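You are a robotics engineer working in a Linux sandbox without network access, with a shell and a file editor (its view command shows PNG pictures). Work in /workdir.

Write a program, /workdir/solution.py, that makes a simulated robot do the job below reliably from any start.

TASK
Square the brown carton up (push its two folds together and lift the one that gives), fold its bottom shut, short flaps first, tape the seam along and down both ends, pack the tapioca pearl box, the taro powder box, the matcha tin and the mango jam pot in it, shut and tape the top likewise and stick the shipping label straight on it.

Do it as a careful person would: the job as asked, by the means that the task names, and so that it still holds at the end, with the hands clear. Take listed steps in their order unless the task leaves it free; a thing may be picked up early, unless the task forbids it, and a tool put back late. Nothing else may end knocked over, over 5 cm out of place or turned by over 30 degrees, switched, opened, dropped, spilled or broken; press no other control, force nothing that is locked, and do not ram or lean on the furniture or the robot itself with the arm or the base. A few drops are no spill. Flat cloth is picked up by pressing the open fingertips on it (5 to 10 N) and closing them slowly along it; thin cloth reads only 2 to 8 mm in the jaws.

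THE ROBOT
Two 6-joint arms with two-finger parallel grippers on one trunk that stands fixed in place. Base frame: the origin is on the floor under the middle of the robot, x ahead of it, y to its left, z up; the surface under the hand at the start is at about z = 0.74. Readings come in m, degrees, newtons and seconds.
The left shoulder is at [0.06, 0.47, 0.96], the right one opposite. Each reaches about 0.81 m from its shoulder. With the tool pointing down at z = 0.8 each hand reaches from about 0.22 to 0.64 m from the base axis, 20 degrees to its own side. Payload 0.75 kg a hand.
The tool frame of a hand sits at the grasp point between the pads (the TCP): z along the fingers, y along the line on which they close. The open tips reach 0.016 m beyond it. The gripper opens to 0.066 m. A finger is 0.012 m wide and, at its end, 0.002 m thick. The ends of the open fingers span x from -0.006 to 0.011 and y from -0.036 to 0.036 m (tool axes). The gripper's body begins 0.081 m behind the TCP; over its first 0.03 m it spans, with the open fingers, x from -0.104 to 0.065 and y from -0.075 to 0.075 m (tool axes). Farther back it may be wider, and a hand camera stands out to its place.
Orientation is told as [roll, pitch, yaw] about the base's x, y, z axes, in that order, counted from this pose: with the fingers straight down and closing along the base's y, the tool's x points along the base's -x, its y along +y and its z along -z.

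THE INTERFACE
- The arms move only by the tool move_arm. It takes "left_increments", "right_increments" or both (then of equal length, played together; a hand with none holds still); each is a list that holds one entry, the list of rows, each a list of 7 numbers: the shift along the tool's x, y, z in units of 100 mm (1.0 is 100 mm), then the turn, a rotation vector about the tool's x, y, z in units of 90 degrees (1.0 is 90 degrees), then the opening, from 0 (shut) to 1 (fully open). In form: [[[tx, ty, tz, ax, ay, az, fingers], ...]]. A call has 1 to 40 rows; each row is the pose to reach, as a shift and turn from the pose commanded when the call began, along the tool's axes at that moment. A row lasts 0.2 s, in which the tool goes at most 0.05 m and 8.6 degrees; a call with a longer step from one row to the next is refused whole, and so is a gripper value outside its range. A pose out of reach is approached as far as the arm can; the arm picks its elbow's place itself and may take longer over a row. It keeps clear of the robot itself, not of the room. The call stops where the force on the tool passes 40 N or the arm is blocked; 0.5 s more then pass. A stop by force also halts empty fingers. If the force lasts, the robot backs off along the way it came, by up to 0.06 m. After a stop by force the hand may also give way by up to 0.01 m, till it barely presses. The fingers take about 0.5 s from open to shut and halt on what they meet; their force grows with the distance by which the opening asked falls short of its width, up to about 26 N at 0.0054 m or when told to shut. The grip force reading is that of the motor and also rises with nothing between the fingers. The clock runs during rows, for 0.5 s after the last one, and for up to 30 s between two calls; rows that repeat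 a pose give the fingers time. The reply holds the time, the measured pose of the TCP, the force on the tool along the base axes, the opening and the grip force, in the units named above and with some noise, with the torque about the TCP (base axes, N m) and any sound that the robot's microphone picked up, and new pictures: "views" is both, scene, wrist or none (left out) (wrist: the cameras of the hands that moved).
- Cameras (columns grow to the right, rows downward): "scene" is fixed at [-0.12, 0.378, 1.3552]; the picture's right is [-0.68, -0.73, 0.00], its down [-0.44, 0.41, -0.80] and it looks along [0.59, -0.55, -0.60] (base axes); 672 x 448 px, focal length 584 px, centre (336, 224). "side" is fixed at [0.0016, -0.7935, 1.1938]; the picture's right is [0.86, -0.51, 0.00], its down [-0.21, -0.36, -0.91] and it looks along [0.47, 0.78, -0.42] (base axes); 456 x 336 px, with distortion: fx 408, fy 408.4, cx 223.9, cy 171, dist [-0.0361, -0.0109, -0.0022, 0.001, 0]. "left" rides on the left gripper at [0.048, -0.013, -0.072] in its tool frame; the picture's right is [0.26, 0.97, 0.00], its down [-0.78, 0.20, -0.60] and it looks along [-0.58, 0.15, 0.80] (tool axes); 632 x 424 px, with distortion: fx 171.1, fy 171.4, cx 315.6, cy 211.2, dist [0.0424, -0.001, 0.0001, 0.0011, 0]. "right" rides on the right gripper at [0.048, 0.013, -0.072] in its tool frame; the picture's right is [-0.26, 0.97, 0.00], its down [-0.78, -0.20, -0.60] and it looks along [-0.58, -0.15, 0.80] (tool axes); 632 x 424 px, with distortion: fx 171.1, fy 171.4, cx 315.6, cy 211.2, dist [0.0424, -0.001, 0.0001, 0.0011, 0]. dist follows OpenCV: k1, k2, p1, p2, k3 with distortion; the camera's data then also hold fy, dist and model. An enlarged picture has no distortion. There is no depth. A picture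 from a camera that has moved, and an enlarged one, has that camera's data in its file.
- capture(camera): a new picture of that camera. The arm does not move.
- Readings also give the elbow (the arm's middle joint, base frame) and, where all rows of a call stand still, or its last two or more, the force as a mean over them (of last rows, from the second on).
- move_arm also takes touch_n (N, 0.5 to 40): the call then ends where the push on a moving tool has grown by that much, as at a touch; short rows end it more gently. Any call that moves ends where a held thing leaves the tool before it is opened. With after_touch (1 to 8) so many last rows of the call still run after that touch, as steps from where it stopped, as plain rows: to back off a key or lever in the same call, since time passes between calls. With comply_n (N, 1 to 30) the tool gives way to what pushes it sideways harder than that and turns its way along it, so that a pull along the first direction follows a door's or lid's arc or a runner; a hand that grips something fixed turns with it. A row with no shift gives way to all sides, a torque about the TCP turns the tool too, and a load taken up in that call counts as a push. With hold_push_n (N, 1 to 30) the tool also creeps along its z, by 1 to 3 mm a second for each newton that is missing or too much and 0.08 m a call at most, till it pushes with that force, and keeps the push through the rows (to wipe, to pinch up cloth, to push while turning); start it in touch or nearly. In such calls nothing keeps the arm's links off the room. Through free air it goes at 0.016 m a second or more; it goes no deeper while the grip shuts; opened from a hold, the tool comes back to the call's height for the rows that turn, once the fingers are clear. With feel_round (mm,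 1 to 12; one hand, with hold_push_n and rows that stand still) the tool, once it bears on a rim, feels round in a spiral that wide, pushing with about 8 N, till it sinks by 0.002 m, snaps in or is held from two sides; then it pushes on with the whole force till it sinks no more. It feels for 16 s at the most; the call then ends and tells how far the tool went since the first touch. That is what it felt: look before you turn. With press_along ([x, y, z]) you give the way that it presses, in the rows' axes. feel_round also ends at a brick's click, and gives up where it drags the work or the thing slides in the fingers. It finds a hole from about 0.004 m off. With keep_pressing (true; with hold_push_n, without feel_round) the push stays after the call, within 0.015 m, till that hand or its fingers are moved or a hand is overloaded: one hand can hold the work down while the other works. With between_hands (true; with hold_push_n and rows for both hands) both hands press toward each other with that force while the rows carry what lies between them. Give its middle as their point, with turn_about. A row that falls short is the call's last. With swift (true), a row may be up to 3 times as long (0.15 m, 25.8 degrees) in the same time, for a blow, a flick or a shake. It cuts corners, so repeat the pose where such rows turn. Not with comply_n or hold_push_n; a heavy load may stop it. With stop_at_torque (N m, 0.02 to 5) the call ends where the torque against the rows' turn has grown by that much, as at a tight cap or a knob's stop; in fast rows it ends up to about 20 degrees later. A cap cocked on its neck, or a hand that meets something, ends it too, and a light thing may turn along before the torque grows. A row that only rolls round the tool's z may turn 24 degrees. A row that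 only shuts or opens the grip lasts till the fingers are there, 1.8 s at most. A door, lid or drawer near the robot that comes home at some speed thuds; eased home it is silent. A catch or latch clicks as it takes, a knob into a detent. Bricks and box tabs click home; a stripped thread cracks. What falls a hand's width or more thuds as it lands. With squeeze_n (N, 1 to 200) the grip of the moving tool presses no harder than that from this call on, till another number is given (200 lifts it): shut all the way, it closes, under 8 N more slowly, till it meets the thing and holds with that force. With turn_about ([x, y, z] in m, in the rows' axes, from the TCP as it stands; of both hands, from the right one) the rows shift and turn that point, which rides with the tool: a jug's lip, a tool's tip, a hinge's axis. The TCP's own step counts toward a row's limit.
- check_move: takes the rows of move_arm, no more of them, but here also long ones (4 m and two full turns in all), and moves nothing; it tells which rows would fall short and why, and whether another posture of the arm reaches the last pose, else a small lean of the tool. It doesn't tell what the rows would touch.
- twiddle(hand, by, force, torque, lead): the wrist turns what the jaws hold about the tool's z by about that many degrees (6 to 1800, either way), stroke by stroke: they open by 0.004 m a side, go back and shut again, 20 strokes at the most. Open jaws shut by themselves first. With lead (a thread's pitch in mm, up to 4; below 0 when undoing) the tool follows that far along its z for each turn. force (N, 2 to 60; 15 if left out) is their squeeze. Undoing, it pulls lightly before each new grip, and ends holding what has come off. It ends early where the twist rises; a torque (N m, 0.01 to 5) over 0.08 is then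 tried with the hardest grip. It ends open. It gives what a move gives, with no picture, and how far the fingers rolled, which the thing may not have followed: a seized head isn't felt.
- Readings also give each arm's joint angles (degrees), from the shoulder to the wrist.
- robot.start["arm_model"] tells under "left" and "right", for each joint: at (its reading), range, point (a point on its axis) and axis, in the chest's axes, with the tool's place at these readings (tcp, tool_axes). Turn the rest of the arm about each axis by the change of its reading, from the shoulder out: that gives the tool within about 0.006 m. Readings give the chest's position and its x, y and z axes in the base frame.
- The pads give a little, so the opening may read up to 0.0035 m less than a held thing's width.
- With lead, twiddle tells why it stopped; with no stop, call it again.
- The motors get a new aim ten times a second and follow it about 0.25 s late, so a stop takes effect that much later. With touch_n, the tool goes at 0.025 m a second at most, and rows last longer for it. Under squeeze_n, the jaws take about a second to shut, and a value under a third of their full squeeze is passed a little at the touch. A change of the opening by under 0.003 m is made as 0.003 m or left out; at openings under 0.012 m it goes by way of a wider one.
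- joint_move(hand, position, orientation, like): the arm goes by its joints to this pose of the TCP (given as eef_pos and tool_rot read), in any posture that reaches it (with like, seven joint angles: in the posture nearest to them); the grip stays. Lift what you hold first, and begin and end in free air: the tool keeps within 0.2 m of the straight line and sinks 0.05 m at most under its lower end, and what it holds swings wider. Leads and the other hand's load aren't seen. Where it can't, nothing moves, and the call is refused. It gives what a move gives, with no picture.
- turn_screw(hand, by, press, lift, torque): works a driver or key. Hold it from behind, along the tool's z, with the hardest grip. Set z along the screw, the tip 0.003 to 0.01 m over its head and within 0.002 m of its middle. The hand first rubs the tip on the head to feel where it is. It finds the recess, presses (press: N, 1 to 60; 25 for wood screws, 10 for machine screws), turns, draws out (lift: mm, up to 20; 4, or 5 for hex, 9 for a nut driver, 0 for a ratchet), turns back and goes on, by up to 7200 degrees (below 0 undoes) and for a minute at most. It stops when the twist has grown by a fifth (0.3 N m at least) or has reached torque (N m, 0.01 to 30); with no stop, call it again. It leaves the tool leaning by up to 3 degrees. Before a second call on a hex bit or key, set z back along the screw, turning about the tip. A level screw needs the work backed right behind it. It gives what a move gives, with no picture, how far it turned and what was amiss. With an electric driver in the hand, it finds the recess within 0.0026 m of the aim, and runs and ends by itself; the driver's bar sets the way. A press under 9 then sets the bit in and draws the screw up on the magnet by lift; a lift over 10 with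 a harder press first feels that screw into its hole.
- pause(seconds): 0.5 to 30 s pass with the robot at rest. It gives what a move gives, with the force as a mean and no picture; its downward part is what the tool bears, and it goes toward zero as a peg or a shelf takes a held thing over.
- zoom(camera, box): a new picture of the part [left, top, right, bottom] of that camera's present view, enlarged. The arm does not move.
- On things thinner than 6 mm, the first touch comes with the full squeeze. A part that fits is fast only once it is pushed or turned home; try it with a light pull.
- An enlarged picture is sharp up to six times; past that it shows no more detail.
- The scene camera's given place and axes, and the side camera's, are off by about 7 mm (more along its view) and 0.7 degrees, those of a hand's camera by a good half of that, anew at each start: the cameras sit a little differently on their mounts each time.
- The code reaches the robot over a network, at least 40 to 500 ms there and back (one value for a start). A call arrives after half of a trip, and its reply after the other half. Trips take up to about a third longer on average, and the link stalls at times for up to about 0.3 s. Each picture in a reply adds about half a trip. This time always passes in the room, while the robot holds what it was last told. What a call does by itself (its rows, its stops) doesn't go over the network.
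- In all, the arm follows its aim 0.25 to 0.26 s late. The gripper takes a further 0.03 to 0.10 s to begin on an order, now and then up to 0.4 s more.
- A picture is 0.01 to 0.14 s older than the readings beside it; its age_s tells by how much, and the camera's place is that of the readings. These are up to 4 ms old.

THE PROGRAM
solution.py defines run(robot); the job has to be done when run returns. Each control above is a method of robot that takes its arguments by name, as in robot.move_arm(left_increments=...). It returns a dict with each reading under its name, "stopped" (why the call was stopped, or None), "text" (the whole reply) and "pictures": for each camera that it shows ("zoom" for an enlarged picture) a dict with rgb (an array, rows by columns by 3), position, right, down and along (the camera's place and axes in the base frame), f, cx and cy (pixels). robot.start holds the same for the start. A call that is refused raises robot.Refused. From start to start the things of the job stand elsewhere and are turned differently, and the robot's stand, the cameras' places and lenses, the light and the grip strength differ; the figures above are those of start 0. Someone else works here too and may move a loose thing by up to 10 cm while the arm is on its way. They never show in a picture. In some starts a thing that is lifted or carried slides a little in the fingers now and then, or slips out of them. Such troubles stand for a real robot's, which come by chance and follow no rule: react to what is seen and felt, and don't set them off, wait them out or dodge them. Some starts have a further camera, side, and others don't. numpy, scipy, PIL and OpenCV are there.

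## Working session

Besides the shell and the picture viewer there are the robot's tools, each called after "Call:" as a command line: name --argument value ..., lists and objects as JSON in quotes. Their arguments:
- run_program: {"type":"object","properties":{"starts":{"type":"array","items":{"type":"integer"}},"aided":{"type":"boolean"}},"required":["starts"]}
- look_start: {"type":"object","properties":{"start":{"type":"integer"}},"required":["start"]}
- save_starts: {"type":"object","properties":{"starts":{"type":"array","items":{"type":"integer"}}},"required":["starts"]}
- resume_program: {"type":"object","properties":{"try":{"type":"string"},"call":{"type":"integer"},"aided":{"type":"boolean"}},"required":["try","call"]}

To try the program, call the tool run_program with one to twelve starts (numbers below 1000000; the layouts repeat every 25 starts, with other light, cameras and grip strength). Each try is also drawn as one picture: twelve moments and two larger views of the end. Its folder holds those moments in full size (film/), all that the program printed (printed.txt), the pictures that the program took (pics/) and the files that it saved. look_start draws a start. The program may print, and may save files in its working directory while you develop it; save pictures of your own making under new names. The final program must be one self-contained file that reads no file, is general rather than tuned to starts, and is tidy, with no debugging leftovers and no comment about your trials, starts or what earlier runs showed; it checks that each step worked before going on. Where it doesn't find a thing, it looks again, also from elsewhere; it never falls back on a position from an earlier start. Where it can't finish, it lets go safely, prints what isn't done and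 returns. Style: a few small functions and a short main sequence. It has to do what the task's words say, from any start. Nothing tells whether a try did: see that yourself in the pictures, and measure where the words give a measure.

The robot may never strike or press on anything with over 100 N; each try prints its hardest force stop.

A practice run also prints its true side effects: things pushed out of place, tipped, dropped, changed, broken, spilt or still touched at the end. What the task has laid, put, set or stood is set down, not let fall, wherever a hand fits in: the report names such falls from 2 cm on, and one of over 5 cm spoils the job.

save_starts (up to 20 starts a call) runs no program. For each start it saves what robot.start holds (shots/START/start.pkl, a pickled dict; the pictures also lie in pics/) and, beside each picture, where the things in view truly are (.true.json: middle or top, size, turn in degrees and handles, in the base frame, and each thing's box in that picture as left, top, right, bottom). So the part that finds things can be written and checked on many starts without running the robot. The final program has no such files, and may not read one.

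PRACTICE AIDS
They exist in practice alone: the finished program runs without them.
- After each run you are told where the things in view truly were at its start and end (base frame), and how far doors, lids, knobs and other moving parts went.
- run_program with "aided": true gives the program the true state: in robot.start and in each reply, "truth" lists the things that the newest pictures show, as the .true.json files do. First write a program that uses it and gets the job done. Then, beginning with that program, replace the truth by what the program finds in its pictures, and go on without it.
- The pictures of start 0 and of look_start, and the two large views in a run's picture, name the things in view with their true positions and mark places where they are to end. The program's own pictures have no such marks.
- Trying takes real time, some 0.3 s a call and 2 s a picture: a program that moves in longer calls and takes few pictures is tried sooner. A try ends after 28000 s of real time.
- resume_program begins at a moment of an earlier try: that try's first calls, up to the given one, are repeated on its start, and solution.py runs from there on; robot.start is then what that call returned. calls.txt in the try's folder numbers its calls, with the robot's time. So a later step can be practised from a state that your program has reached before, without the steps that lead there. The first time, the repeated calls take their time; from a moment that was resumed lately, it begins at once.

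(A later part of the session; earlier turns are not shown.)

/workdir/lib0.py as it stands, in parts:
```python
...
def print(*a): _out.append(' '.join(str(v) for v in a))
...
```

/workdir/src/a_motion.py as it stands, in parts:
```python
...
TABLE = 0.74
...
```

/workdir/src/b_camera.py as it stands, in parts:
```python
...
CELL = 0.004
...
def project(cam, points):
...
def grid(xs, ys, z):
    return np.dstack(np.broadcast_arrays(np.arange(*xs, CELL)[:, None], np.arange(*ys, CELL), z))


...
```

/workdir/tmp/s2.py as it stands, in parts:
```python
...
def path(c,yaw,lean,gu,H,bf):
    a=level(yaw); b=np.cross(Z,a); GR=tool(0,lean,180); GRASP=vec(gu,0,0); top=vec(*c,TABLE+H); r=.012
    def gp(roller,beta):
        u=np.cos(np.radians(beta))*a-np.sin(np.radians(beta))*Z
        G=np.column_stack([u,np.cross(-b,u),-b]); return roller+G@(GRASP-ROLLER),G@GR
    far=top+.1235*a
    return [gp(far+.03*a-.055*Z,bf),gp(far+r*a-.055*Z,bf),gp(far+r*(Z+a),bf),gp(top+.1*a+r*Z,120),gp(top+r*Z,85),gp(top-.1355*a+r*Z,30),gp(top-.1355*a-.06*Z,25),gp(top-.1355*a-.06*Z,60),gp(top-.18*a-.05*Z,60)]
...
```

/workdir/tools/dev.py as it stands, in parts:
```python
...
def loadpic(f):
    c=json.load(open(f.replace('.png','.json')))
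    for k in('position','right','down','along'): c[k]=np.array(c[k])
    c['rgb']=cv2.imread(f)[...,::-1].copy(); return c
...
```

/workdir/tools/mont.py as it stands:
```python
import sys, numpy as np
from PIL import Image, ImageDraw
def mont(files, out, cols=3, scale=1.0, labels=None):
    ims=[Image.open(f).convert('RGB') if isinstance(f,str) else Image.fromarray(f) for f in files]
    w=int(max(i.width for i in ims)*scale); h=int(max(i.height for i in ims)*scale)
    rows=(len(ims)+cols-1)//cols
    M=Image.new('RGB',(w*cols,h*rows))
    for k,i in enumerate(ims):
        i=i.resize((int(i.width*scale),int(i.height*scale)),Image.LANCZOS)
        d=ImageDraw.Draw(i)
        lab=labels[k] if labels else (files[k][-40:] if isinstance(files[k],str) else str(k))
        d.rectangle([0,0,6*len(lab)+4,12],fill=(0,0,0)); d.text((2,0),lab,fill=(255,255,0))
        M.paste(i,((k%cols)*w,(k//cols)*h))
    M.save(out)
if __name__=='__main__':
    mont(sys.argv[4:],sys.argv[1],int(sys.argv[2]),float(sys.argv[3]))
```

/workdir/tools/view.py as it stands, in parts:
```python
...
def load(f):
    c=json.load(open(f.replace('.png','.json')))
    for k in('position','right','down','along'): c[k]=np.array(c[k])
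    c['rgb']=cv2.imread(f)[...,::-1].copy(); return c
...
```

```bash
cd /workdir && cat src/i_main.py && cat src/c_search.py && cat tmp/reach.py && cat tools/dev.py && cat tools/res.sh && cat src/z_dev.py
```

```text
# ---------------------------------------------------------------- the job

TRIES = 4


def back_off(rig, arms):
    """Put back what is in a hand, open the fingers and lift the hands clear."""
    for arm in arms:
        arm.push = 0 * Z
    for arm in arms[::-1]:
        with suppress(Failed, rig.robot.Refused):
            if arm.source and arm.width > 0.015:
                put(rig, arm, *arm.source, way=[0.1 * Z])
        arm.unload()
        pos, rot = arm.pose()
        clear = pos + 0.06 * unit(Z - rot[:, 2])
        for goal in (pos, clear, vec(*clear[:2], max(clear[2], 0.97))):
            with suppress(Failed, rig.robot.Refused):
                rig.go(arm, goal, grip=min(1, arm.width / OPEN + 0.2) if goal is pos else None, step=0.015)


def attempt(rig, step, *arguments, arms=None):
    """If the step fails, these arms (or both) back off and look round, and it is tried again."""
    for tries in range(TRIES):
        try:
            if tries and rig.spare is not None:
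                look_round(rig, arms or rig.arms)
            return step(rig, *arguments)
        except Exception as trouble:
            rig.note('RETRY', repr(trouble))
            back_off(rig, arms or rig.arms)
            if tries == TRIES - 1:
                raise
            print(f'Trying again: {trouble}.')


def make_room(rig):
    """Move the tape gun and the goods out of the way, and choose where to open the carton."""
    bring_gun(rig, GUN_REST)
    flat, goal = rig.places['carton'], opening_place(rig)
    swept = [box(place.at(0, -0.085, 0), place.axes, (0.285, 0.42, 0.2))
             for place in (flat.toward(goal, t) for t in (0.4, 0.7, 1))]
    clear_way(rig, swept + [box(goal.at(0, 0.1, 0), goal.axes, (0.285, 0.09, 0.2)),
                            box((0.45, -0.25, TABLE), np.eye(3), (0.6, 0.51, 0.2))])
    rig.places['opening'] = goal
    rig.note('goal', goal.numbers())


def open_carton(rig):
    flat = drag_flat(rig, rig.places['opening'])
    push_folds(rig, flat)


def stand_sleeve(rig):
    model = carton_model('lying', rig.places['carton'], 55)
    lying = find_carton(rig, model, rig.arms)
    angle = model.numbers[3] + 10
    corner = WORK.at(*(0.06 * X - slant(angle))) + ROOMY
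    stand_up(rig, lying, upper_edge(angle), HEIGHT + 2 * FLAP, Place(corner, WORK.yaw - 90))
    rig.places['carton'] = Place(WORK.centre + ROOMY, WORK.yaw)


def square_up(rig):
    angle = 62
    for _ in range(3):
        model = carton_model('on its flaps', rig.places['carton'], angle)
        place = find_carton(rig, model, rig.arms)
        if abs(model.numbers[3] - 90) < 5:
            return
        overbend(rig, rim_of(place, 'on its flaps'), model.numbers[3])
        rig.places['carton'], angle = WORK, 90
    raise Failed('the carton does not stay square')


def centre(rig, stance, top, goal=WORK):
    """Bring the open carton to its place. Gives its rim."""
    for _ in range(3):
        place = find_carton(rig, carton_model(stance, rig.places['carton'], top=top), rig.arms)
        if place.near(goal, 0.012, 3):
            break
        slide(rig, rim_of(place, stance), rim_of(goal, stance))
        rig.places['carton'] = goal
    return rim_of(place, stance)


def fold_short(rig, stance):
    fold_short_flaps(rig, centre(rig, stance, STRAIGHT), 128 if stance == 'upright' else 138)


def seal(rig, stance):
    """Fold the long flaps and tape them; the right hand ends with the gun."""
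    fresh = 'long' not in rig.bent
    if fresh:
        rim = centre(rig, stance, SHORT_FOLDED)
        hold_short_flaps(rig, rim)
        rig.bent.add('long')
    else:
        rim = rim_of(find_carton(rig, carton_model(stance, rig.places['carton'], top=AJAR), rig.arms), stance)
    fold_long_flaps(rig, rim, fresh)
    place = find_carton(rig, carton_model(stance, rig.places['carton'], top=SHUT), [rig.right])
    top, astride = rim_of(place, stance).shifted(0, 0, CARD), rig.left.aim
    attempt(rig, take_gun, top, arms=[rig.right])
    if rig.left.lost:                   # a stop slackens both arms
        rig.anchor(rig.left)
        rig.go(rig.left, *astride, step=0.005)
        bear_down(rig, rig.left, 18)
    lay_tape(rig, top)
    lift_off(rig, rig.left, 0.06)


def return_gun(rig):
    put_gun_down(rig, rig.places['home of the gun'])


def lay_on_end(rig):
    place = find_carton(rig, carton_model('on its flaps', rig.places['carton'], top=SHUT), rig.arms)
    rig.places['carton'] = tip_over(rig, rim_of(place, 'on its flaps').shifted(0, 0, CARD))


def stand_carton(rig):
    lying = find_carton(rig, carton_model('on its end', rig.places['carton']), rig.arms)
    stand_up(rig, lying, vec(-0.129, 0, 0.2452), 0.1825, PACK.shifted(0.1217, 0, 0))
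    rig.places['carton'], rig.bent = PACK, set()


def label_place(rig):
    """On the left long flap, beside the seam."""
    place = find_carton(rig, carton_model('upright', rig.places['carton'], top=SHUT), rig.arms)
    return rim_of(place, 'upright').shifted(0, 0.041, CARD)


def stick_label(rig):
    goal = label_place(rig)
    label = locate(rig, 'label', [look(rig, rig.left)]).shifted(0, 0, LABEL_HEIGHT)
    azimuth = max(range(-20, 21, 4), key=lambda azimuth: min(
        margin(rig.left.joints_for(*pose[:2])) - abs(azimuth) / 4
        for pose in label_poses(label, PEEL, azimuth, 72) + label_poses(goal, LAY, azimuth, 66)))
    rig.note('azimuth', azimuth)
    take_label(rig, label_poses(label, PEEL, azimuth, 72))
    if agrees(rig, label_model(label), 0.5, [rig.left]):
        raise Failed('the label is still on the feeder')
    lay_label(rig, goal, label_poses(goal, LAY, azimuth, 66))
    goal = label_place(rig)
    model = label_model(goal)
    if not agrees(rig, model, 0.5) or not spot(model.numbers).near(spot(goal.numbers()), 0.03, 6):
        raise Failed('the label is not straight on the carton')


STEPS = [('find the things', survey),
         ('make room on the table', make_room),
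         ('open the flat carton', open_carton),
         ('stand it bottom up', stand_sleeve),
         ('square it', square_up),
         ('fold the short bottom flaps', fold_short, 'on its flaps'),
         ('shut and tape the bottom', seal, 'on its flaps'),
         ('lay the tape gun aside', put_gun_down),
         ('tip the carton over', lay_on_end),
         ('stand it upright', stand_carton),
         ('bring it into place', centre, 'upright', STRAIGHT, PACK),
         *((f'pack the {name}', pack, name) for name in GOODS),
         ('fold the short top flaps', fold_short, 'upright'),
         ('shut and tape the top', seal, 'upright'),
         ('put the tape gun back', return_gun),
         ('stick the label on', stick_label)]


def run(robot):
    rig = Rig(robot)
    for done, (_, step, *arguments) in enumerate(STEPS):
        try:
            attempt(rig, step, *arguments)
        except Exception as trouble:
            print(f'Gave up: {trouble}. Not done: ' + '; '.join(text for text, *_ in STEPS[done:]) + '.')
            return
    print('The carton is packed, taped and labelled.')


# ---------------------------------------------------------------- finding the things

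LOOKOUTS = {                            # position, and azimuth, lean and roll; a hand waits at its first one
    'left': [((0.36, 0.24, 1.06), (-45, 15, 0)), ((0.3, 0.2, 1.0), (60, 35, 180)),
             ((0.48, 0.12, 1.0), (-60, 35, 180)), ((0.5, 0.31, 1.04), (-90, 65, -130)),
             ((0.44, 0.01, 0.93), (-110, 20, 40)), ((0.28, -0.1, 1.0), (-10, 65, -170)),
             ((0.27, -0.09, 0.97), (-40, 50, -50)), ((0.28, -0.11, 1.02), (-120, 55, -170))],
    'right': [((0.36, -0.42, 1.06), (30, 15, 0)), ((0.36, -0.62, 1.04), (0, -5, 0)),
              ((0.52, -0.66, 1.04), (0, 10, 0)), ((0.52, -0.46, 1.04), (0, 10, 0)),
              ((0.33, -0.55, 1.0), (90, 60, 50)), ((0.32, -0.12, 0.95), (-40, 70, 120)),
              ((0.39, -0.23, 0.94), (-50, 45, -160)), ((0.29, 0.05, 0.93), (120, 5, 180)),
              ((0.51, -0.37, 0.95), (70, 60, -160))],
}


def park(rig, *arms):
    for arm in arms:
        pos, angles = LOOKOUTS[arm.side][0]
        rig.travel(arm, vec(*pos), tool(*angles))


def look(rig, arm):
    rig.call('pause', seconds=0.5)
    return View(arm, rig.call('capture', camera=arm.side)['pictures'][arm.side])


def tour(rig, arms):
    """Views from those of their lookouts to which the arms can get."""
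    for arm in arms:
        for pos, angles in LOOKOUTS[arm.side]:
            room = Room(FIXTURES + rig.boxes(), rig.other(arm).balls())
            if room.clearance(arm.balls(arm.joints_for(vec(*pos), tool(*angles)))) > 0.02:
                rig.travel(arm, vec(*pos), tool(*angles))
                yield look(rig, arm)
        park(rig, arm)


def spotted(rig, views, model, yaws):
    """Fit the model where it is expected, or else wherever it is on the table."""
    expected = model.numbers
    for anywhere in (False, True):
        model.numbers = expected.copy()
        if anywhere:
            seek(views, model, yaws, rig.top)
        fit(views, model, (16, 8, 4, 2, 2))
        if model.share > 0.42 and model.doubt[:2].max() < 2:
            return True
    model.numbers = expected
    return False


def agrees(rig, model, share=0.6, arms=None):
    """Whether the hands see the model from where they are."""
    fit([look(rig, arm) for arm in arms or rig.arms], model, (24, 12, 6, 3, 2))
    rig.note('agrees', model)
    return model.share > share


def find(rig, name, model, yaws, views, arms):
    """Look from elsewhere too, till the model fits."""
    views, more = list(views), tour(rig, arms)
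    while not spotted(rig, views, model, yaws):
        views.append(next(more, None))
        if views[-1] is None:
            raise Failed(f'the {name} is not to be seen')
    rig.places[name] = spot(model.numbers)
    return rig.places[name]


def locate(rig, name, views):
    """Find one of the rigid things."""
    model = thing_model(name, rig.places.get(name, spot((0, 0, 0))))
    place = find(rig, name, model, LOOKS[name][1], views, {view.arm: None for view in views})
    rig.things[name] = solid(name, place)
    return place


def confirm(rig, arm, name):
    """A last look from close by, before the hand goes for a thing."""
    before, aim = rig.places[name], arm.aim
    if not locate(rig, name, [look(rig, arm)]).near(before, 0.015, 12):
        raise Failed(f'the {name} is not where it was')
    if arm.aim is not aim:
        rig.travel(arm, *aim)
    return rig.places[name]


def find_carton(rig, model, arms):
    """Find the carton, which is expected to be like the model. Gives its place."""
    rig.things['carton'] = model.build(model.numbers)[0][0]
    park(rig, *arms)
    yaws = model.numbers[2] + np.arange(-45, 46, 3)
    place = find(rig, 'carton', model, yaws, [look(rig, arm) for arm in arms], arms)
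    rig.things['carton'] = model.build(model.numbers)[0][0]
    return place


def inside(points, boxes, reach):
    """Whether the points lie over or under any of the boxes, or within reach of that."""
    return np.any([(np.abs((points + (centre - points)[..., 2:] * Z - centre) @ axes) < half + reach).all(-1)
                   for centre, axes, half in boxes], axis=0)


def map_table(rig, views):
    """Where the table is, and how far it is from each spot to its edge or to a thing that stays where it is."""
    cells = grid(*AREA, TABLE)
    free = np.any([palette('table')[view.sample(view.colours, cells)] for view in views], axis=0)
    free = binary_opening(free, iterations=2) | inside(cells, rig.things['carton'], 0.012)
    free = binary_closing(free | inside(cells, rig.boxes('carton', 'label'), 0.03), iterations=2)
    feeder = inside(cells, rig.things['label'], 0)
    rig.top, rig.spare = free | feeder, CELL * distance_transform_edt(free & ~feeder)


def spare(rig, points):
    return map_coordinates(rig.spare, ((np.array(points)[:, :2] - np.array(AREA)[:, 0]) / CELL).T, order=1).min()


def survey(rig):
    """Learn the arms' errors from the outline of the flat carton, then find everything."""
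    rig.things = {'unknown': [box((0.5, 0, TABLE), np.eye(3), (1, 1.4, 0.17)),
                              box((0.85, -0.1, 0.9), np.eye(3), (0.44, 0.9, 0.5))]}
    for _ in range(3):
        park(rig, *rig.arms)
        views, flat = list(tour(rig, rig.arms)), flat_model(spot((0, 0, 0)))
        seek(views, flat, range(-60, 61, 3))
        fit(views, flat, (24, 12, 6, 3, 2, 2), rig.arms)
        rig.note('flat', flat)
        if flat.share > 0.75:
            break
    else:
        raise Failed('the flat carton is not to be seen')
    for arm in rig.arms:
        arm.aim_q, arm.aim = arm.q + arm.offset, arm.pose()
    rig.things['carton'], rig.places['carton'] = flat.build(flat.numbers)[0][0], spot(flat.numbers)
    for name in (*GOODS, 'label', 'tape gun'):
        locate(rig, name, views)
    del rig.things['unknown']
    rig.places['home of the gun'] = rig.places['tape gun']
    map_table(rig, views)


def forget(rig, names):
    rig.things = {name: boxes for name, boxes in rig.things.items() if name not in names}


def look_round(rig, arms):
    """Find the loose things on the table anew, each in the way of lying that fits it best."""
    views = list(tour(rig, arms))
    for ways, least in [(GUN_LIES, 0.42)] + [(LIES[name], 0.5) for name in GOODS if name not in rig.packed]:
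        for name in ways:
            model = thing_model(name, rig.places.get(name, spot((0, 0, 0))))
            if least < 0.7 and spotted(rig, views, model, LOOKS[name][1]) and model.share > least:
                rig.note('round', name, model)
                least, rig.places[name] = model.share, spot(model.numbers)
                forget(rig, ways)
                rig.things[name] = solid(name, rig.places[name])
import sys; sys.path.insert(0,'tools')
from dev import *
rig=mkrig('118_start15',1)
print({k:v.numbers().round() for k,v in rig.places.items()})
name='matcha tin'; rig.places[name]=spot((682,-87,0)); rig.things[name]=solid(name,rig.places[name])
rig.things.pop('taro powder box')
for arm in rig.arms:
  for lean in (15,30,45,52,60):
    best=None
    for spin in range(0,360,15):
      for roll in (0,180):
        pos,rot=hold(name,rig.places[name],spin,lean,roll)
        qs=[arm.joints_for(pos+u*Z,rot) for u in (0,.025,.048,.07)]
        j=(min(map(margin,qs))-3)/25
        hand=np.vstack([arm.balls(q,1) for q in qs])
        g0=Room(FIXTURES[2:]).clearance(hand); g1=Room(rig.boxes(name)).clearance(hand); g2=(hand[:len(GRIPPER)]@(0,0,1,-1)).min()-TABLE
        e=min(j,(g1+.002)/.017,(g2+.002)/.017)
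        if best is None or e>best[0]: best=(round(e,2),spin,roll,'joint',round(j,2),'back',round(g0*1e3),'things',round(g1*1e3),'table',round(g2*1e3))
    print(arm.side,lean,*best)
import sys,glob,pickle,json
src=''.join(open(f).read() for f in sorted(glob.glob('/workdir/src/[a-y]_*.py')))
exec(compile(src,'src','exec'))
np.set_printoptions(precision=3, suppress=True, linewidth=200)
def getlog(run): return pickle.load(open(f'/workdir/runs/{run}/log.pkl','rb'))
def loadpic(f):
    c=json.load(open(f.replace('.png','.json')))
    for k in('position','right','down','along'): c[k]=np.array(c[k])
    c['rgb']=cv2.imread(f)[...,::-1].copy(); return c
import types
_m=sys.modules['devplace']=types.ModuleType('devplace'); _m.Place=Place
def marks(run): return pickle.load(open(f'/workdir/runs/{run}/marks.pkl','rb'))
def mkrig(run,k):
    arms,rest,truth=[m for m in marks(run) if m[0]==k][0][2]
    rig=Rig.__new__(Rig); rig.__dict__.update(rest); rig.truth=truth; rig.note=print
    for s in arms: a=Arm.__new__(Arm); a.__dict__.update(arms[s]); setattr(rig,s,a)
    rig.arms=rig.left,rig.right; return rig
KO=np.array([(-.005,0,-.161,.051),(-.099,0,-.11,.031),(0,.027,-.019,.044),(0,-.027,-.019,.044),(0,.032,-.079,.057),(0,-.032,-.079,.057)])
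def ko(pos,rot):
    p=pos+KO[:,:3]@rot.T; o=np.stack([p[:,0]-.167,p[:,2]-.823],-1)
    return np.linalg.norm(np.maximum(o,0),axis=-1)+np.minimum(o.max(-1),0)-KO[:,3]
#!/bin/bash
# res.sh RUN K [LAST]: build a solution that resumes at step K; prints the call number
cd /workdir; echo "def main(rig): resume(rig,'$1',$2); steps(rig,$2,${3:-99})" > exp/res.py; tools/mk.sh exp/res.py
python3 - <<E
import pickle,sys,types
m=sys.modules['devplace']=types.ModuleType('devplace'); m.Place=type('Place',(),{})
print('call',[n for k,n,_ in pickle.load(open('runs/$1/marks.pkl','rb')) if k==$2])
E


# ---- DEV
import pickle, traceback, os, time, copy
np.set_printoptions(precision=3, suppress=True, linewidth=200)
LOG=[]; _out=[]; TRUTH={}; MARKS=[]; FINDS=[]
def log(*a): _out.append(' '.join(str(v) for v in a))
LOW={}; _adv=Arm.advance
def _advance(self,pos,rot):
    r=_adv(self,pos,rot); m=np.minimum(self.aim_q-LIMITS[:,0],LIMITS[:,1]-self.aim_q); lw=self.leeway(self.aim_q,self.push); o=LOW.get(self.side,(999,0,9))
    LOW[self.side]=(*((m.min(),m.argmin()) if m.min()<o[0] else o[:2]),min(lw,o[2])); return r
Arm.advance=_advance
_read=Arm.read
def _devread(self,r): _read(self,r); self.force=np.array(r[self.side+'_wrist_force'])
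Arm.read=_devread
_call=Rig.call
def _note(r):
    for t in r.get('truth') or []: TRUTH[t['name'].replace('brown carton ','')]=t
def _devcall(self,name,**k):
    self.n+=1
    try: r=_call(self,name,**k)
    except self.robot.Refused as e: log(f'[{self.n}] REFUSED',name,str(e)[:150]); raise
    _note(r)
    low=dict(LOW); LOW.clear()
    LOG.append(dict(low=low,site=[(f.name,f.lineno) for f in traceback.extract_stack()[-9:-1]],n=self.n,name=name,args=k,reply={a:b for a,b in r.items() if a!='pictures'},arms={a.side:dict(a.__dict__) for a in self.arms}))
    if r.get('stopped'): log(f'[{self.n}] STOP',r['stopped'][:110],'<',' '.join(f.name for f in traceback.extract_stack()[-6:-1]))
    for l in r['text'].split('\n'):
        if ':' not in l or any(w in l for w in('sound','heard','short','held','left the')):
            if name not in('zoom','capture') and l!=r.get('stopped') and set(l[7:].split(', '))!={'rip'}: log(f'[{self.n}] TEXT',l[:160])
    return r
Rig.call=_devcall
Rig.note=lambda s,*a:log(f'[{s.n}]',*(f'{v.numbers.round(1)} share {v.share:.2f}' if isinstance(v,Model) else v for v in a))
def show(rig,tag,*arms):
    for a in arms:
        p,R=a.pose()
        log(f'[{rig.n}] {tag} {a.side[0]}',np.round(p,3),'err',np.round((p-a.aim[0])*1e3).astype(int),np.round(np.degrees(rotvec(R@a.aim[1].T)),1),'F',a.force,'w',a.width,'q',np.round(a.q).astype(int))
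def flaps():
    return ' '.join(''.join(w[0] for w in k.split())+f"={t['now']:.0f}" for k,t in sorted(TRUTH.items()) if 'now' in t and min(abs(t['now']),abs(t['now']-90))>2.5 and k not in('left wall','back wall'))
def angles(tag=""): log('   ',tag,flaps(),'| C',TRUTH['brown carton']['centre'],TRUTH['brown carton']['yaw'],TRUTH['brown carton']['tilt'])
def snap(rig,cam='scene'): return rig.call('capture',camera=cam)
def truth_of(name):
    T=TRUTH
    if name=='carton':
        f=vec(*T['brown carton']['centre'])
        if f[2]<.75: return vec(*f[:2]*1e3,T['brown carton']['yaw']+90)
        c=(f+vec(*T['back wall']['centre']))/2; return vec(*c[:2]*1e3,T['brown carton']['yaw'])
    if name=='tape gun': t=T['red tape gun']; return vec(*(vec(*t['handles'][0])+.0054*level(t['yaw']))[:2]*1e3,t['yaw'])
    if name=='upturned gun': t=T['red tape gun']; return vec(*(vec(*t['handles'][0])-.0696*level(t['yaw']))[:2]*1e3,t['yaw'])
    if name=='gun on edge': t=T['red tape gun']; return vec(*(vec(*t['handles'][0])-.045*level(t['yaw']))[:2]*1e3,t['yaw'])
    if name=='label': t=T['shipping label']; return vec(*vec(*t['centre'][:2])*1e3,t['yaw']+90)
    t=T[name.split(' on its')[0]]; return vec(*vec(*t['centre'][:2])*1e3,t['yaw'] if 'box' in name else 0)
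_find=find
def find(rig,name,model,yaws,views,arms):
    n0=model.numbers.copy(); t0=time.process_time(); k0=rig.n
    try: return _find(rig,name,model,yaws,views,arms)
    finally:
        try: e=model.numbers[:3]-truth_of(name); e[2]=wrap(e[2],180); e=e.round(1)
        except Exception: e=''
        log(f'[{rig.n}] {name[:6]}',*model.numbers[:4].round().astype(int),'sh %.2f'%model.share,'e',*(np.round(e).astype(int) if len(e) else ''),flaps() if name=='carton' else '','TOUR' if rig.n>k0 else '')
def mark(rig,k):
    MARKS.append((k,rig.n,copy.deepcopy(({a.side:a.__dict__ for a in rig.arms},{key:v for key,v in rig.__dict__.items() if key not in('robot','left','right','arms','move')},TRUTH))))
def resume(rig,run,k):
    marks=pickle.load(open(f'/workdir/runs/{run}/marks.pkl','rb')); MARKS.extend(m for m in marks if m[0]<k)
    _,n,(arms,rest,truth)=[m for m in marks if m[0]==k][0]
    for a in rig.arms: a.__dict__.update(arms[a.side])
    rig.__dict__.update(rest); TRUTH.update(truth)
    if rig.spare is not None and rig.spare.shape!=grid(*AREA,0).shape[:2]: rig.spare=np.pad(rig.spare,((0,0),(grid(*AREA,0).shape[1]-rig.spare.shape[1],0)))
def steps(rig,first=0,last=99):
    for k,(_,step,*args) in enumerate(STEPS):
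        if first<=k<=last:
            mark(rig,k); log(f'== {k} {step.__name__} at call {rig.n}'); attempt(rig,step,*args)
    mark(rig,last+1); log(f'== end at call {rig.n}')
def run(robot):
    import sys,types
    m=sys.modules['devplace']=types.ModuleType('devplace'); m.Place=Place; Place.__module__='devplace'
    rig=Rig(robot); rig.n=0; _note(robot.start)
    try: main(rig)
    except Exception as e: log('FAIL',repr(e),' > '.join(f'{f.name}:{f.lineno}' for f in traceback.extract_tb(e.__traceback__)[3:]))
    finally:
        open('out.txt','w').write('\n'.join(_out)+'\n'); pickle.dump(LOG,open('log.pkl','wb')); pickle.dump(MARKS,open('marks.pkl','wb'))
def zoomat(rig,cam,P,half,pic=None):
    pic=pic or snap(rig,cam)['pictures'][cam]
    H,W=pic['rgb'].shape[:2]; u,v=project(pic,P); hv=half*H/W
    l=np.clip(u-half,0,W-2*half); t=np.clip(v-hv,0,H-2*hv)
    rig.call('zoom',camera=cam,box=[int(x) for x in(l,t,l+2*half,t+2*hv)]); return pic
def watch(rig,cam='scene'):
    move=rig.move
    def m(paths,**k):
        r=move(paths,**k); snap(rig,cam)
        log(f'[{rig.n}]',sys._getframe(1).f_code.co_name[:12],truth_of('carton').round(),flaps(),'|',*(f"{a.side[0]}{np.round((a.pose()[0]-a.aim[0])*1e3).astype(int)}" for a in paths)); return r
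    rig.move=m
import sys
```

```bash
cd /workdir && ls runs | grep -E "start(515|15)$" ; cat runs/131_start515/printed.txt; tail -30 runs/131_start515/calls.txt | cut -c1-220; ls runs/131_start515/pics | tail -20; cat exp/all.py
```

```text
075_start15
101_start15
105_start15
118_start15
131_start515
Trying again: the matcha tin is not where it was.
Trying again: the matcha tin is out of reach.
Trying again: the matcha tin is out of reach.
Gave up: the matcha tin is out of reach. Not done: make room on the table; open the flat carton; stand it bottom up; square it; fold the short bottom flaps; shut and tape the bottom; lay the tape gun aside; tip the carton over; stand it upright; bring it into place; pack the tapioca pearl box; pack the taro powder box; pack the matcha tin; pack the mango jam pot; fold the short top flaps; shut and tape the top; put the tape gun back; stick the label on.
243 567.4 s pause
244 567.4 s capture
245 569.9 s move_arm
246 571.0 s pause
247 571.0 s capture
248 573.8 s move_arm
249 574.8 s pause
250 574.9 s capture
251 580.4 s move_arm
252 581.5 s pause
253 581.5 s capture
254 589.3 s move_arm
255 590.4 s pause
256 590.4 s capture
257 594.3 s move_arm
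258 595.4 s pause
259 595.4 s capture
260 601.9 s move_arm
261 603.0 s pause
262 603.1 s capture
263 610.6 s move_arm
264 611.7 s pause
265 611.7 s capture
266 617.3 s move_arm
267 630.9 s move_arm
268 632.3 s move_arm
269 633.0 s move_arm
270 633.8 s move_arm
271 635.4 s move_arm
272 636.2 s move_arm
277_left.json
277_left.png
281_right.json
281_right.png
284_right.json
284_right.png
287_right.json
287_right.png
290_right.json
290_right.png
293_right.json
293_right.png
297_right.json
297_right.png
300_right.json
300_right.png
303_right.json
303_right.png
306_right.json
306_right.png
def inspect(rig):
    c=rig.places['carton']
    rig.travel(rig.left,vec(.3,.3,1.0),tool(60,35,180))
    def aim(arm,eye,target,half):
        best=None
        for az,le,ro in product(range(-180,180,15),range(0,100,10),range(-180,180,30)):
            rot=tool(az,le,ro); cam=rot@vec(-.58,.15*(1 if arm.side=='left' else -1),.8); pos=eye-rot@vec(.048,0,-.072)
            d=unit(target-eye); ang=np.degrees(np.arccos(cam@d)); loc=rot.T@d
            if ang<30 and loc[0]<-.7:
                q=arm.joints_for(pos,rot); m=min(margin(q),30)-ang/3
                if (best is None or m>best[0]) and Room(FIXTURES+rig.boxes(),rig.other(arm).balls()).clearance(arm.balls(q))>.015: best=m,pos,rot
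        if not best or best[0]<-3: return log('no view',eye)
        rig.travel(arm,*best[1:],1); v=look(rig,arm); zoomat(rig,arm.side,target,half,v.cam)
    aim(rig.right,c.at(.25,-.03,.17),c.at(.12,0,.06),100)
    aim(rig.right,c.at(-.22,-.04,.2),c.at(-.12,0,.06),100)
    aim(rig.right,c.at(0,0,.3),c.at(0,0,.1),140)
    park(rig,rig.right)
def main(rig): steps(rig); inspect(rig)
```

```bash
cd /workdir && ls shots | head -40 | tr '\n' ' '; python3 - <<'E'
import json,glob
for s in range(25):
    fs=glob.glob(f'shots/{s}/**/*scene*.true.json',recursive=True)
    if not fs: continue
    d=json.load(open(fs[0]))
    d=d if isinstance(d,list) else d.get('things',d)
    if s==0: print([t['name'] for t in d])
    print(s,[(t['name'][:7],[round(v*1e3) for v in t.get('centre',t.get('top'))],[round(v*1e3) for v in t.get('size',[])] if 'leaf' in t['name'] or 'board' in t['name'] else '',t.get('yaw')) for t in d if any(w in t['name'] for w in('leaf','board','feeder','tin','pot'))])
E
```

```text
0 1 10 11 12 13 14 15 16 17 18 19 2 20 21 22 23 24 25 26 27 28 29 3 30 31 32 33 34 35 36 37 38 39 4 5 6 7 8 9 ['brown carton', 'tapioca pearl box', 'brown carton inside', 'taro powder box', 'matcha tin', 'mango jam pot', 'shipping label', 'brown carton left wall', 'brown carton front bottom flap', 'brown carton left bottom flap', 'brown carton back wall', 'brown carton back bottom flap', 'brown carton left top flap', 'brown carton front top flap', 'brown carton right wall', 'brown carton right bottom flap']
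0 [('matcha ', [469, 61, 760], '', -174.0), ('mango j', [370, 72, 760], '', -117.0)]
1 [('matcha ', [465, 144, 760], '', 144.0), ('mango j', [601, 278, 760], '', 63.0), ('label f', [611, 139, 777], '', -123.0)]
2 [('matcha ', [457, 60, 760], '', -95.0), ('mango j', [294, 315, 760], '', 16.0), ('label f', [607, 102, 777], '', -108.0)]
3 [('matcha ', [443, 141, 760], '', 53.0), ('mango j', [523, 271, 760], '', 62.0), ('label f', [631, 140, 777], '', -90.0)]
4 [('matcha ', [513, 220, 760], '', -114.0), ('mango j', [294, 175, 760], '', 174.0), ('label f', [581, 90, 777], '', -90.0)]
5 [('matcha ', [393, 105, 760], '', 157.0), ('mango j', [487, 375, 760], '', 149.0), ('label f', [573, 210, 777], '', -83.0)]
6 [('matcha ', [543, 244, 760], '', 76.0), ('mango j', [462, 106, 760], '', 127.0)]
7 [('matcha ', [345, 171, 760], '', -125.0), ('mango j', [454, 136, 760], '', 55.0)]
8 [('matcha ', [618, -57, 760], '', -35.0), ('mango j', [396, 203, 760], '', -12.0), ('label f', [625, 82, 777], '', -69.0)]
9 [('matcha ', [445, 90, 760], '', -90.0), ('mango j', [379, 181, 760], '', -120.0), ('label f', [581, 140, 777], '', -90.0)]
10 [('matcha ', [562, 185, 760], '', -155.0), ('mango j', [341, 191, 760], '', -175.0)]
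11 [('matcha ', [327, 196, 760], '', 133.0), ('mango j', [374, 91, 760], '', -83.0), ('label f', [603, 170, 777], '', -80.0)]
12 [('matcha ', [441, 136, 760], '', -56.0), ('mango j', [317, 123, 760], '', 134.0)]
13 [('matcha ', [434, 184, 760], '', -80.0), ('mango j', [532, 280, 760], '', 70.0), ('label f', [565, 149, 777], '', -103.0)]
14 [('matcha ', [392, 293, 760], '', 3.0), ('mango j', [489, 290, 760], '', -67.0), ('label f', [574, 141, 777], '', -93.0)]
15 [('matcha ', [632, -84, 760], '', 42.0), ('mango j', [324, 145, 760], '', 70.0)]
16 [('matcha ', [305, 124, 760], '', 27.0), ('mango j', [485, 246, 760], '', -111.0)]
17 [('matcha ', [621, 297, 760], '', 153.0), ('mango j', [359, 91, 760], '', -119.0)]
18 [('matcha ', [445, 7, 760], '', 104.0), ('mango j', [442, 173, 760], '', -87.0), ('label f', [627, 57, 777], '', -74.0)]
19 [('matcha ', [360, 214, 760], '', -53.0), ('mango j', [457, 226, 760], '', -172.0)]
20 [('matcha ', [534, 153, 760], '', 130.0), ('mango j', [514, 299, 760], '', -112.0)]
21 [('matcha ', [516, 120, 760], '', 89.0), ('mango j', [383, 266, 760], '', -119.0)]
22 [('matcha ', [462, 51, 760], '', 48.0), ('mango j', [586, 244, 760], '', 141.0), ('label f', [621, 28, 777], '', -107.0)]
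23 [('matcha ', [482, 99, 760], '', -141.0), ('mango j', [487, 215, 760], '', -33.0), ('label f', [643, 142, 777], '', -66.0)]
24 [('matcha ', [437, 39, 760], '', -176.0), ('mango j', [632, -94, 760], '', -115.0)]
```

View /workdir/runs/131_start515/film.png

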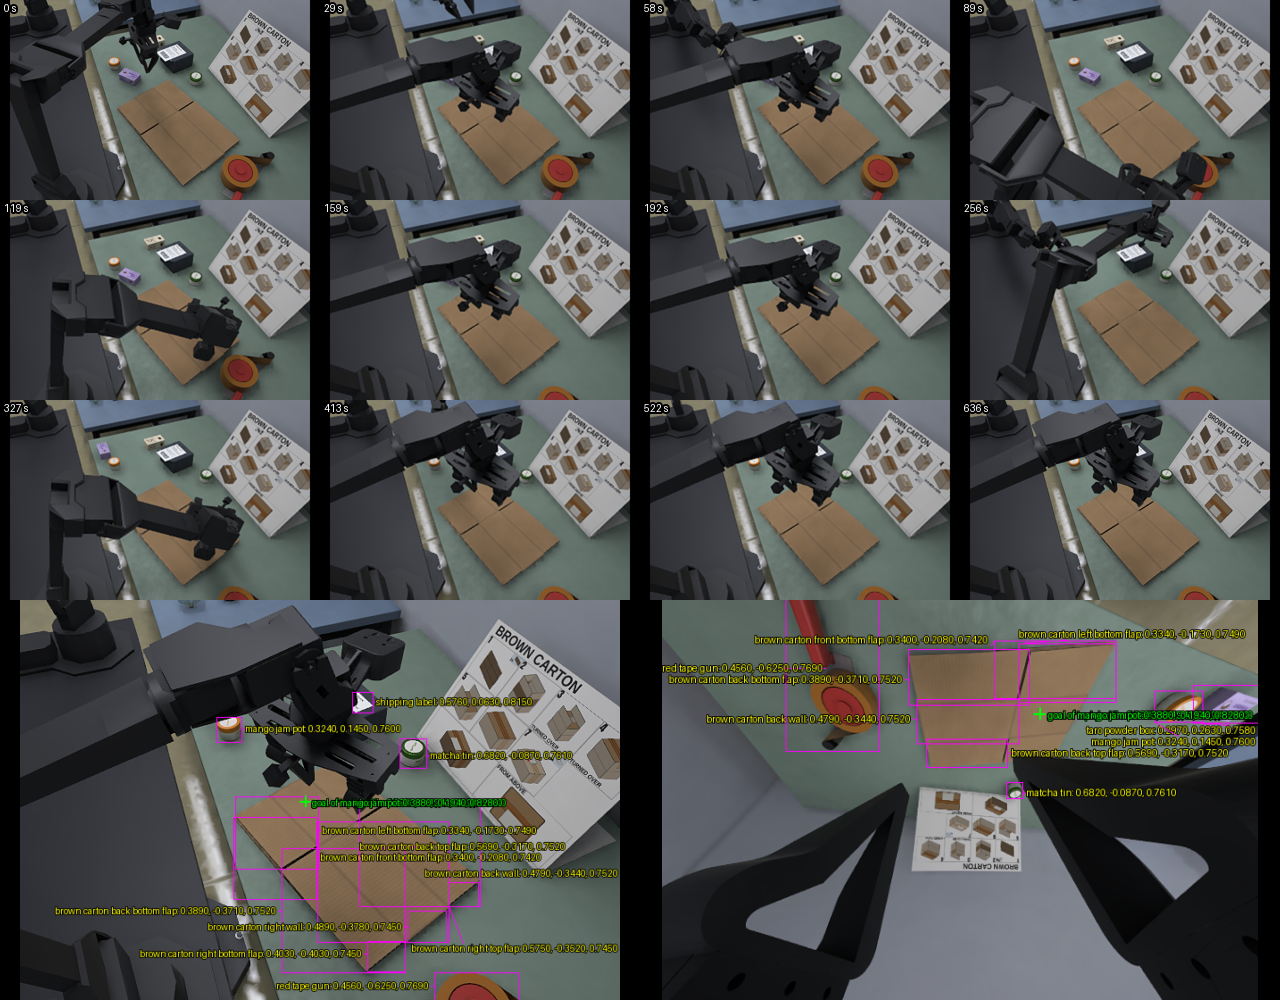

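```bash
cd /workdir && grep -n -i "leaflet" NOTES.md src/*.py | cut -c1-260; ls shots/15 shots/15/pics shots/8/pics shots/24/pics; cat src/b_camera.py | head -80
```

```text
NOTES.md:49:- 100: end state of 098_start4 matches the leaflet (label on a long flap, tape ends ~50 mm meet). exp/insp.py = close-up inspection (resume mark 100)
src/a_motion.py:146:            box((0.9, -0.2, 0.88), np.eye(3), (0.4, 0.7, 0.28))]        # the back of the table, with the leaflet
shots/15:
pics
start.pkl

shots/15/pics:
000_left.json
000_left.png
000_left.true.json
000_right.json
000_right.png
000_right.true.json
000_scene.json
000_scene.png
000_scene.true.json
000_side.json
000_side.png
000_side.true.json

shots/24/pics:
000_left.json
000_left.png
000_left.true.json
000_right.json
000_right.png
000_right.true.json
000_scene.json
000_scene.png
000_scene.true.json
000_side.json
000_side.png
000_side.true.json

shots/8/pics:
000_left.json
000_left.png
000_left.true.json
000_right.json
000_right.png
000_right.true.json
000_scene.json
000_scene.png
000_scene.true.json
000_side.json
000_side.png
000_side.true.json


# ---------------------------------------------------------------- cameras

PIXEL = 1 / 171                         # radians
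CELL = 0.004
AREA = (0.16, 0.76), (-0.82, 0.5)       # the part of the table on which things may be
ARM_ERRORS = {'base': vec(5, 2.5, 2.5), 'offset': vec(1, 0.5, 0.5, 3, 2, 3), 'mount': vec(3, 3, 4, 0.4, 0.4, 0.4)}
COLOURS = {                             # log red/green, log blue/green and log green, against the table's
    'black': ((0.11, 0.1, -1.6), (0.15, 0.15, 0.35)),
    'table': ((0, 0, -0.15), (0.05, 0.055, 0.45)),
    'card': ((0.33, -0.21, -0.3), (0.06, 0.07, 0.55)),
    'slate': ((0.07, 0.17, -0.7), (0.05, 0.06, 0.3)),
    'white': ((0.13, 0.09, 0.3), (0.045, 0.05, 0.4)),
    'cream': ((0.17, -0.01, 0.3), (0.045, 0.045, 0.45)),
    'purple': ((0.22, 0.33, 0), (0.08, 0.09, 0.6)),
    'green': ((-0.18, -0.5, -0.5), (0.12, 0.2, 0.6)),
    'orange': ((0.53, -0.7, -0.3), (0.09, 0.25, 0.6)),
    'red': ((1.1, 0.03, -0.9), (0.25, 0.15, 0.6)),
}


def project(cam, points):
    d = np.asarray(points) - cam['position']
    depth = np.maximum(d @ cam['along'], 1e-3)
    x, y = d @ cam['right'] / depth, d @ cam['down'] / depth
    if 'dist' in cam:
        k1, k2, p1, p2, _ = cam['dist']
        r2 = np.minimum(x * x + y * y, 8)
        scale = 1 + k1 * r2 + k2 * r2 * r2
        x, y = (x * scale + 2 * p1 * x * y + p2 * (r2 + 2 * x * x),
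                y * scale + p1 * (r2 + 2 * y * y) + 2 * p2 * x * y)
    return np.stack([cam['f'] * x + cam['cx'], cam.get('fy', cam['f']) * y + cam['cy']], -1)


class View:
    """A picture from a hand's camera, with each pixel sorted by its colour."""

    def __init__(self, arm, picture):
        self.arm, self.q, self.cam = arm, arm.q, dict(picture)
        pos, rot = chain(arm.side, arm.q)[2:]
        self.seat = rot.T @ (picture['position'] - pos)
        self.seat_axes = rot.T @ np.column_stack([picture[key] for key in ('right', 'down', 'along')])
        self.locate()
        self.rgb = picture['rgb'].astype(np.float32)
        r, g, b = np.log(cv2.GaussianBlur(self.rgb, (0, 0), 0.7) + 3).transpose(2, 0, 1)
        self.tones = np.dstack([r - g, b - g, g])
        if arm.table is None:
            tones = self.sample(self.tones, grid((0.27, 0.6), (-0.55, 0.3), TABLE)).reshape(-1, 3)
            tones = tones[tones[:, 2] > np.log(60)]
            green = tones[:, 0] + tones[:, 1] / 2
            arm.table = np.median(tones[green < np.percentile(green, 35)], axis=0)
        self.tones -= arm.table
        misfit = [np.square((self.tones - np.float32(mean)) / np.float32(spread)) @ np.ones(3, np.float32)
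                  for mean, spread in COLOURS.values()]
        self.colours = np.argmin(misfit, axis=0).astype(np.uint8)
        self.colours[np.min(misfit, axis=0) > 16] = len(COLOURS)

    def locate(self):
        pos, rot = self.arm.tool_at(self.q + self.arm.offset)
        self.eye = pos + rot @ (self.seat + self.arm.mount[:3] / 1000)
        self.axes = rot @ rotmat(np.radians(self.arm.mount[3:])) @ self.seat_axes
        self.cam.update(zip(('position', 'right', 'down', 'along'), (self.eye, *self.axes.T)))

    def sample(self, image, points, how=cv2.INTER_NEAREST):
        """The image at these points (rows by columns by 3). What is out of sight is black, like the robot."""
        return cv2.remap(image, project(self.cam, points).astype(np.float32), None, how)

    def weight(self, points):
        """Near views count for more."""
        return (0.4 / np.maximum(0.2, np.linalg.norm(points - self.eye, axis=-1))) ** 4


def palette(names):
    return np.array([name in names.split() for name in [*COLOURS, 'other']])


def grid(xs, ys, z):
    return np.dstack(np.broadcast_arrays(np.arange(*xs, CELL)[:, None], np.arange(*ys, CELL), z))
```

```bash
cd /workdir && cat > tmp/leaf.py <<'E'
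import sys; sys.path.insert(0,'tools')
from dev import *
# overlay of a tilted board guess + find the board's lower edge on the table for every layout
tiles=[]
for s in range(25):
    c=loadpic(f'shots/{s}/pics/000_scene.png')
    P=grid((0.5,0.95),(-0.62,0.3),TABLE)
    im=cv2.remap(c['rgb'],project(c,P).astype(np.float32),None,cv2.INTER_LINEAR)
    im=cv2.resize(im[::-1,::-1],None,fx=1.1,fy=1.1)
    for x in (0.7,):
        r=int((0.95-x)/CELL*1.1); cv2.line(im,(0,r),(im.shape[1],r),(255,0,0),1)
    cv2.putText(im,str(s),(2,14),0,.5,(255,255,0),1)
    tiles.append(im)
cv2.imwrite('tmp/leaf.png',np.vstack([np.hstack(tiles[i:i+5]) for i in range(0,25,5)])[...,::-1])
E
python3 tmp/leaf.py; python3 tools/mont.py tmp/leaf2.png 2 1 shots/15/pics/000_scene.png shots/24/pics/000_scene.png shots/15/pics/000_side.png shots/24/pics/000_side.png
```

```text
(no output)
```

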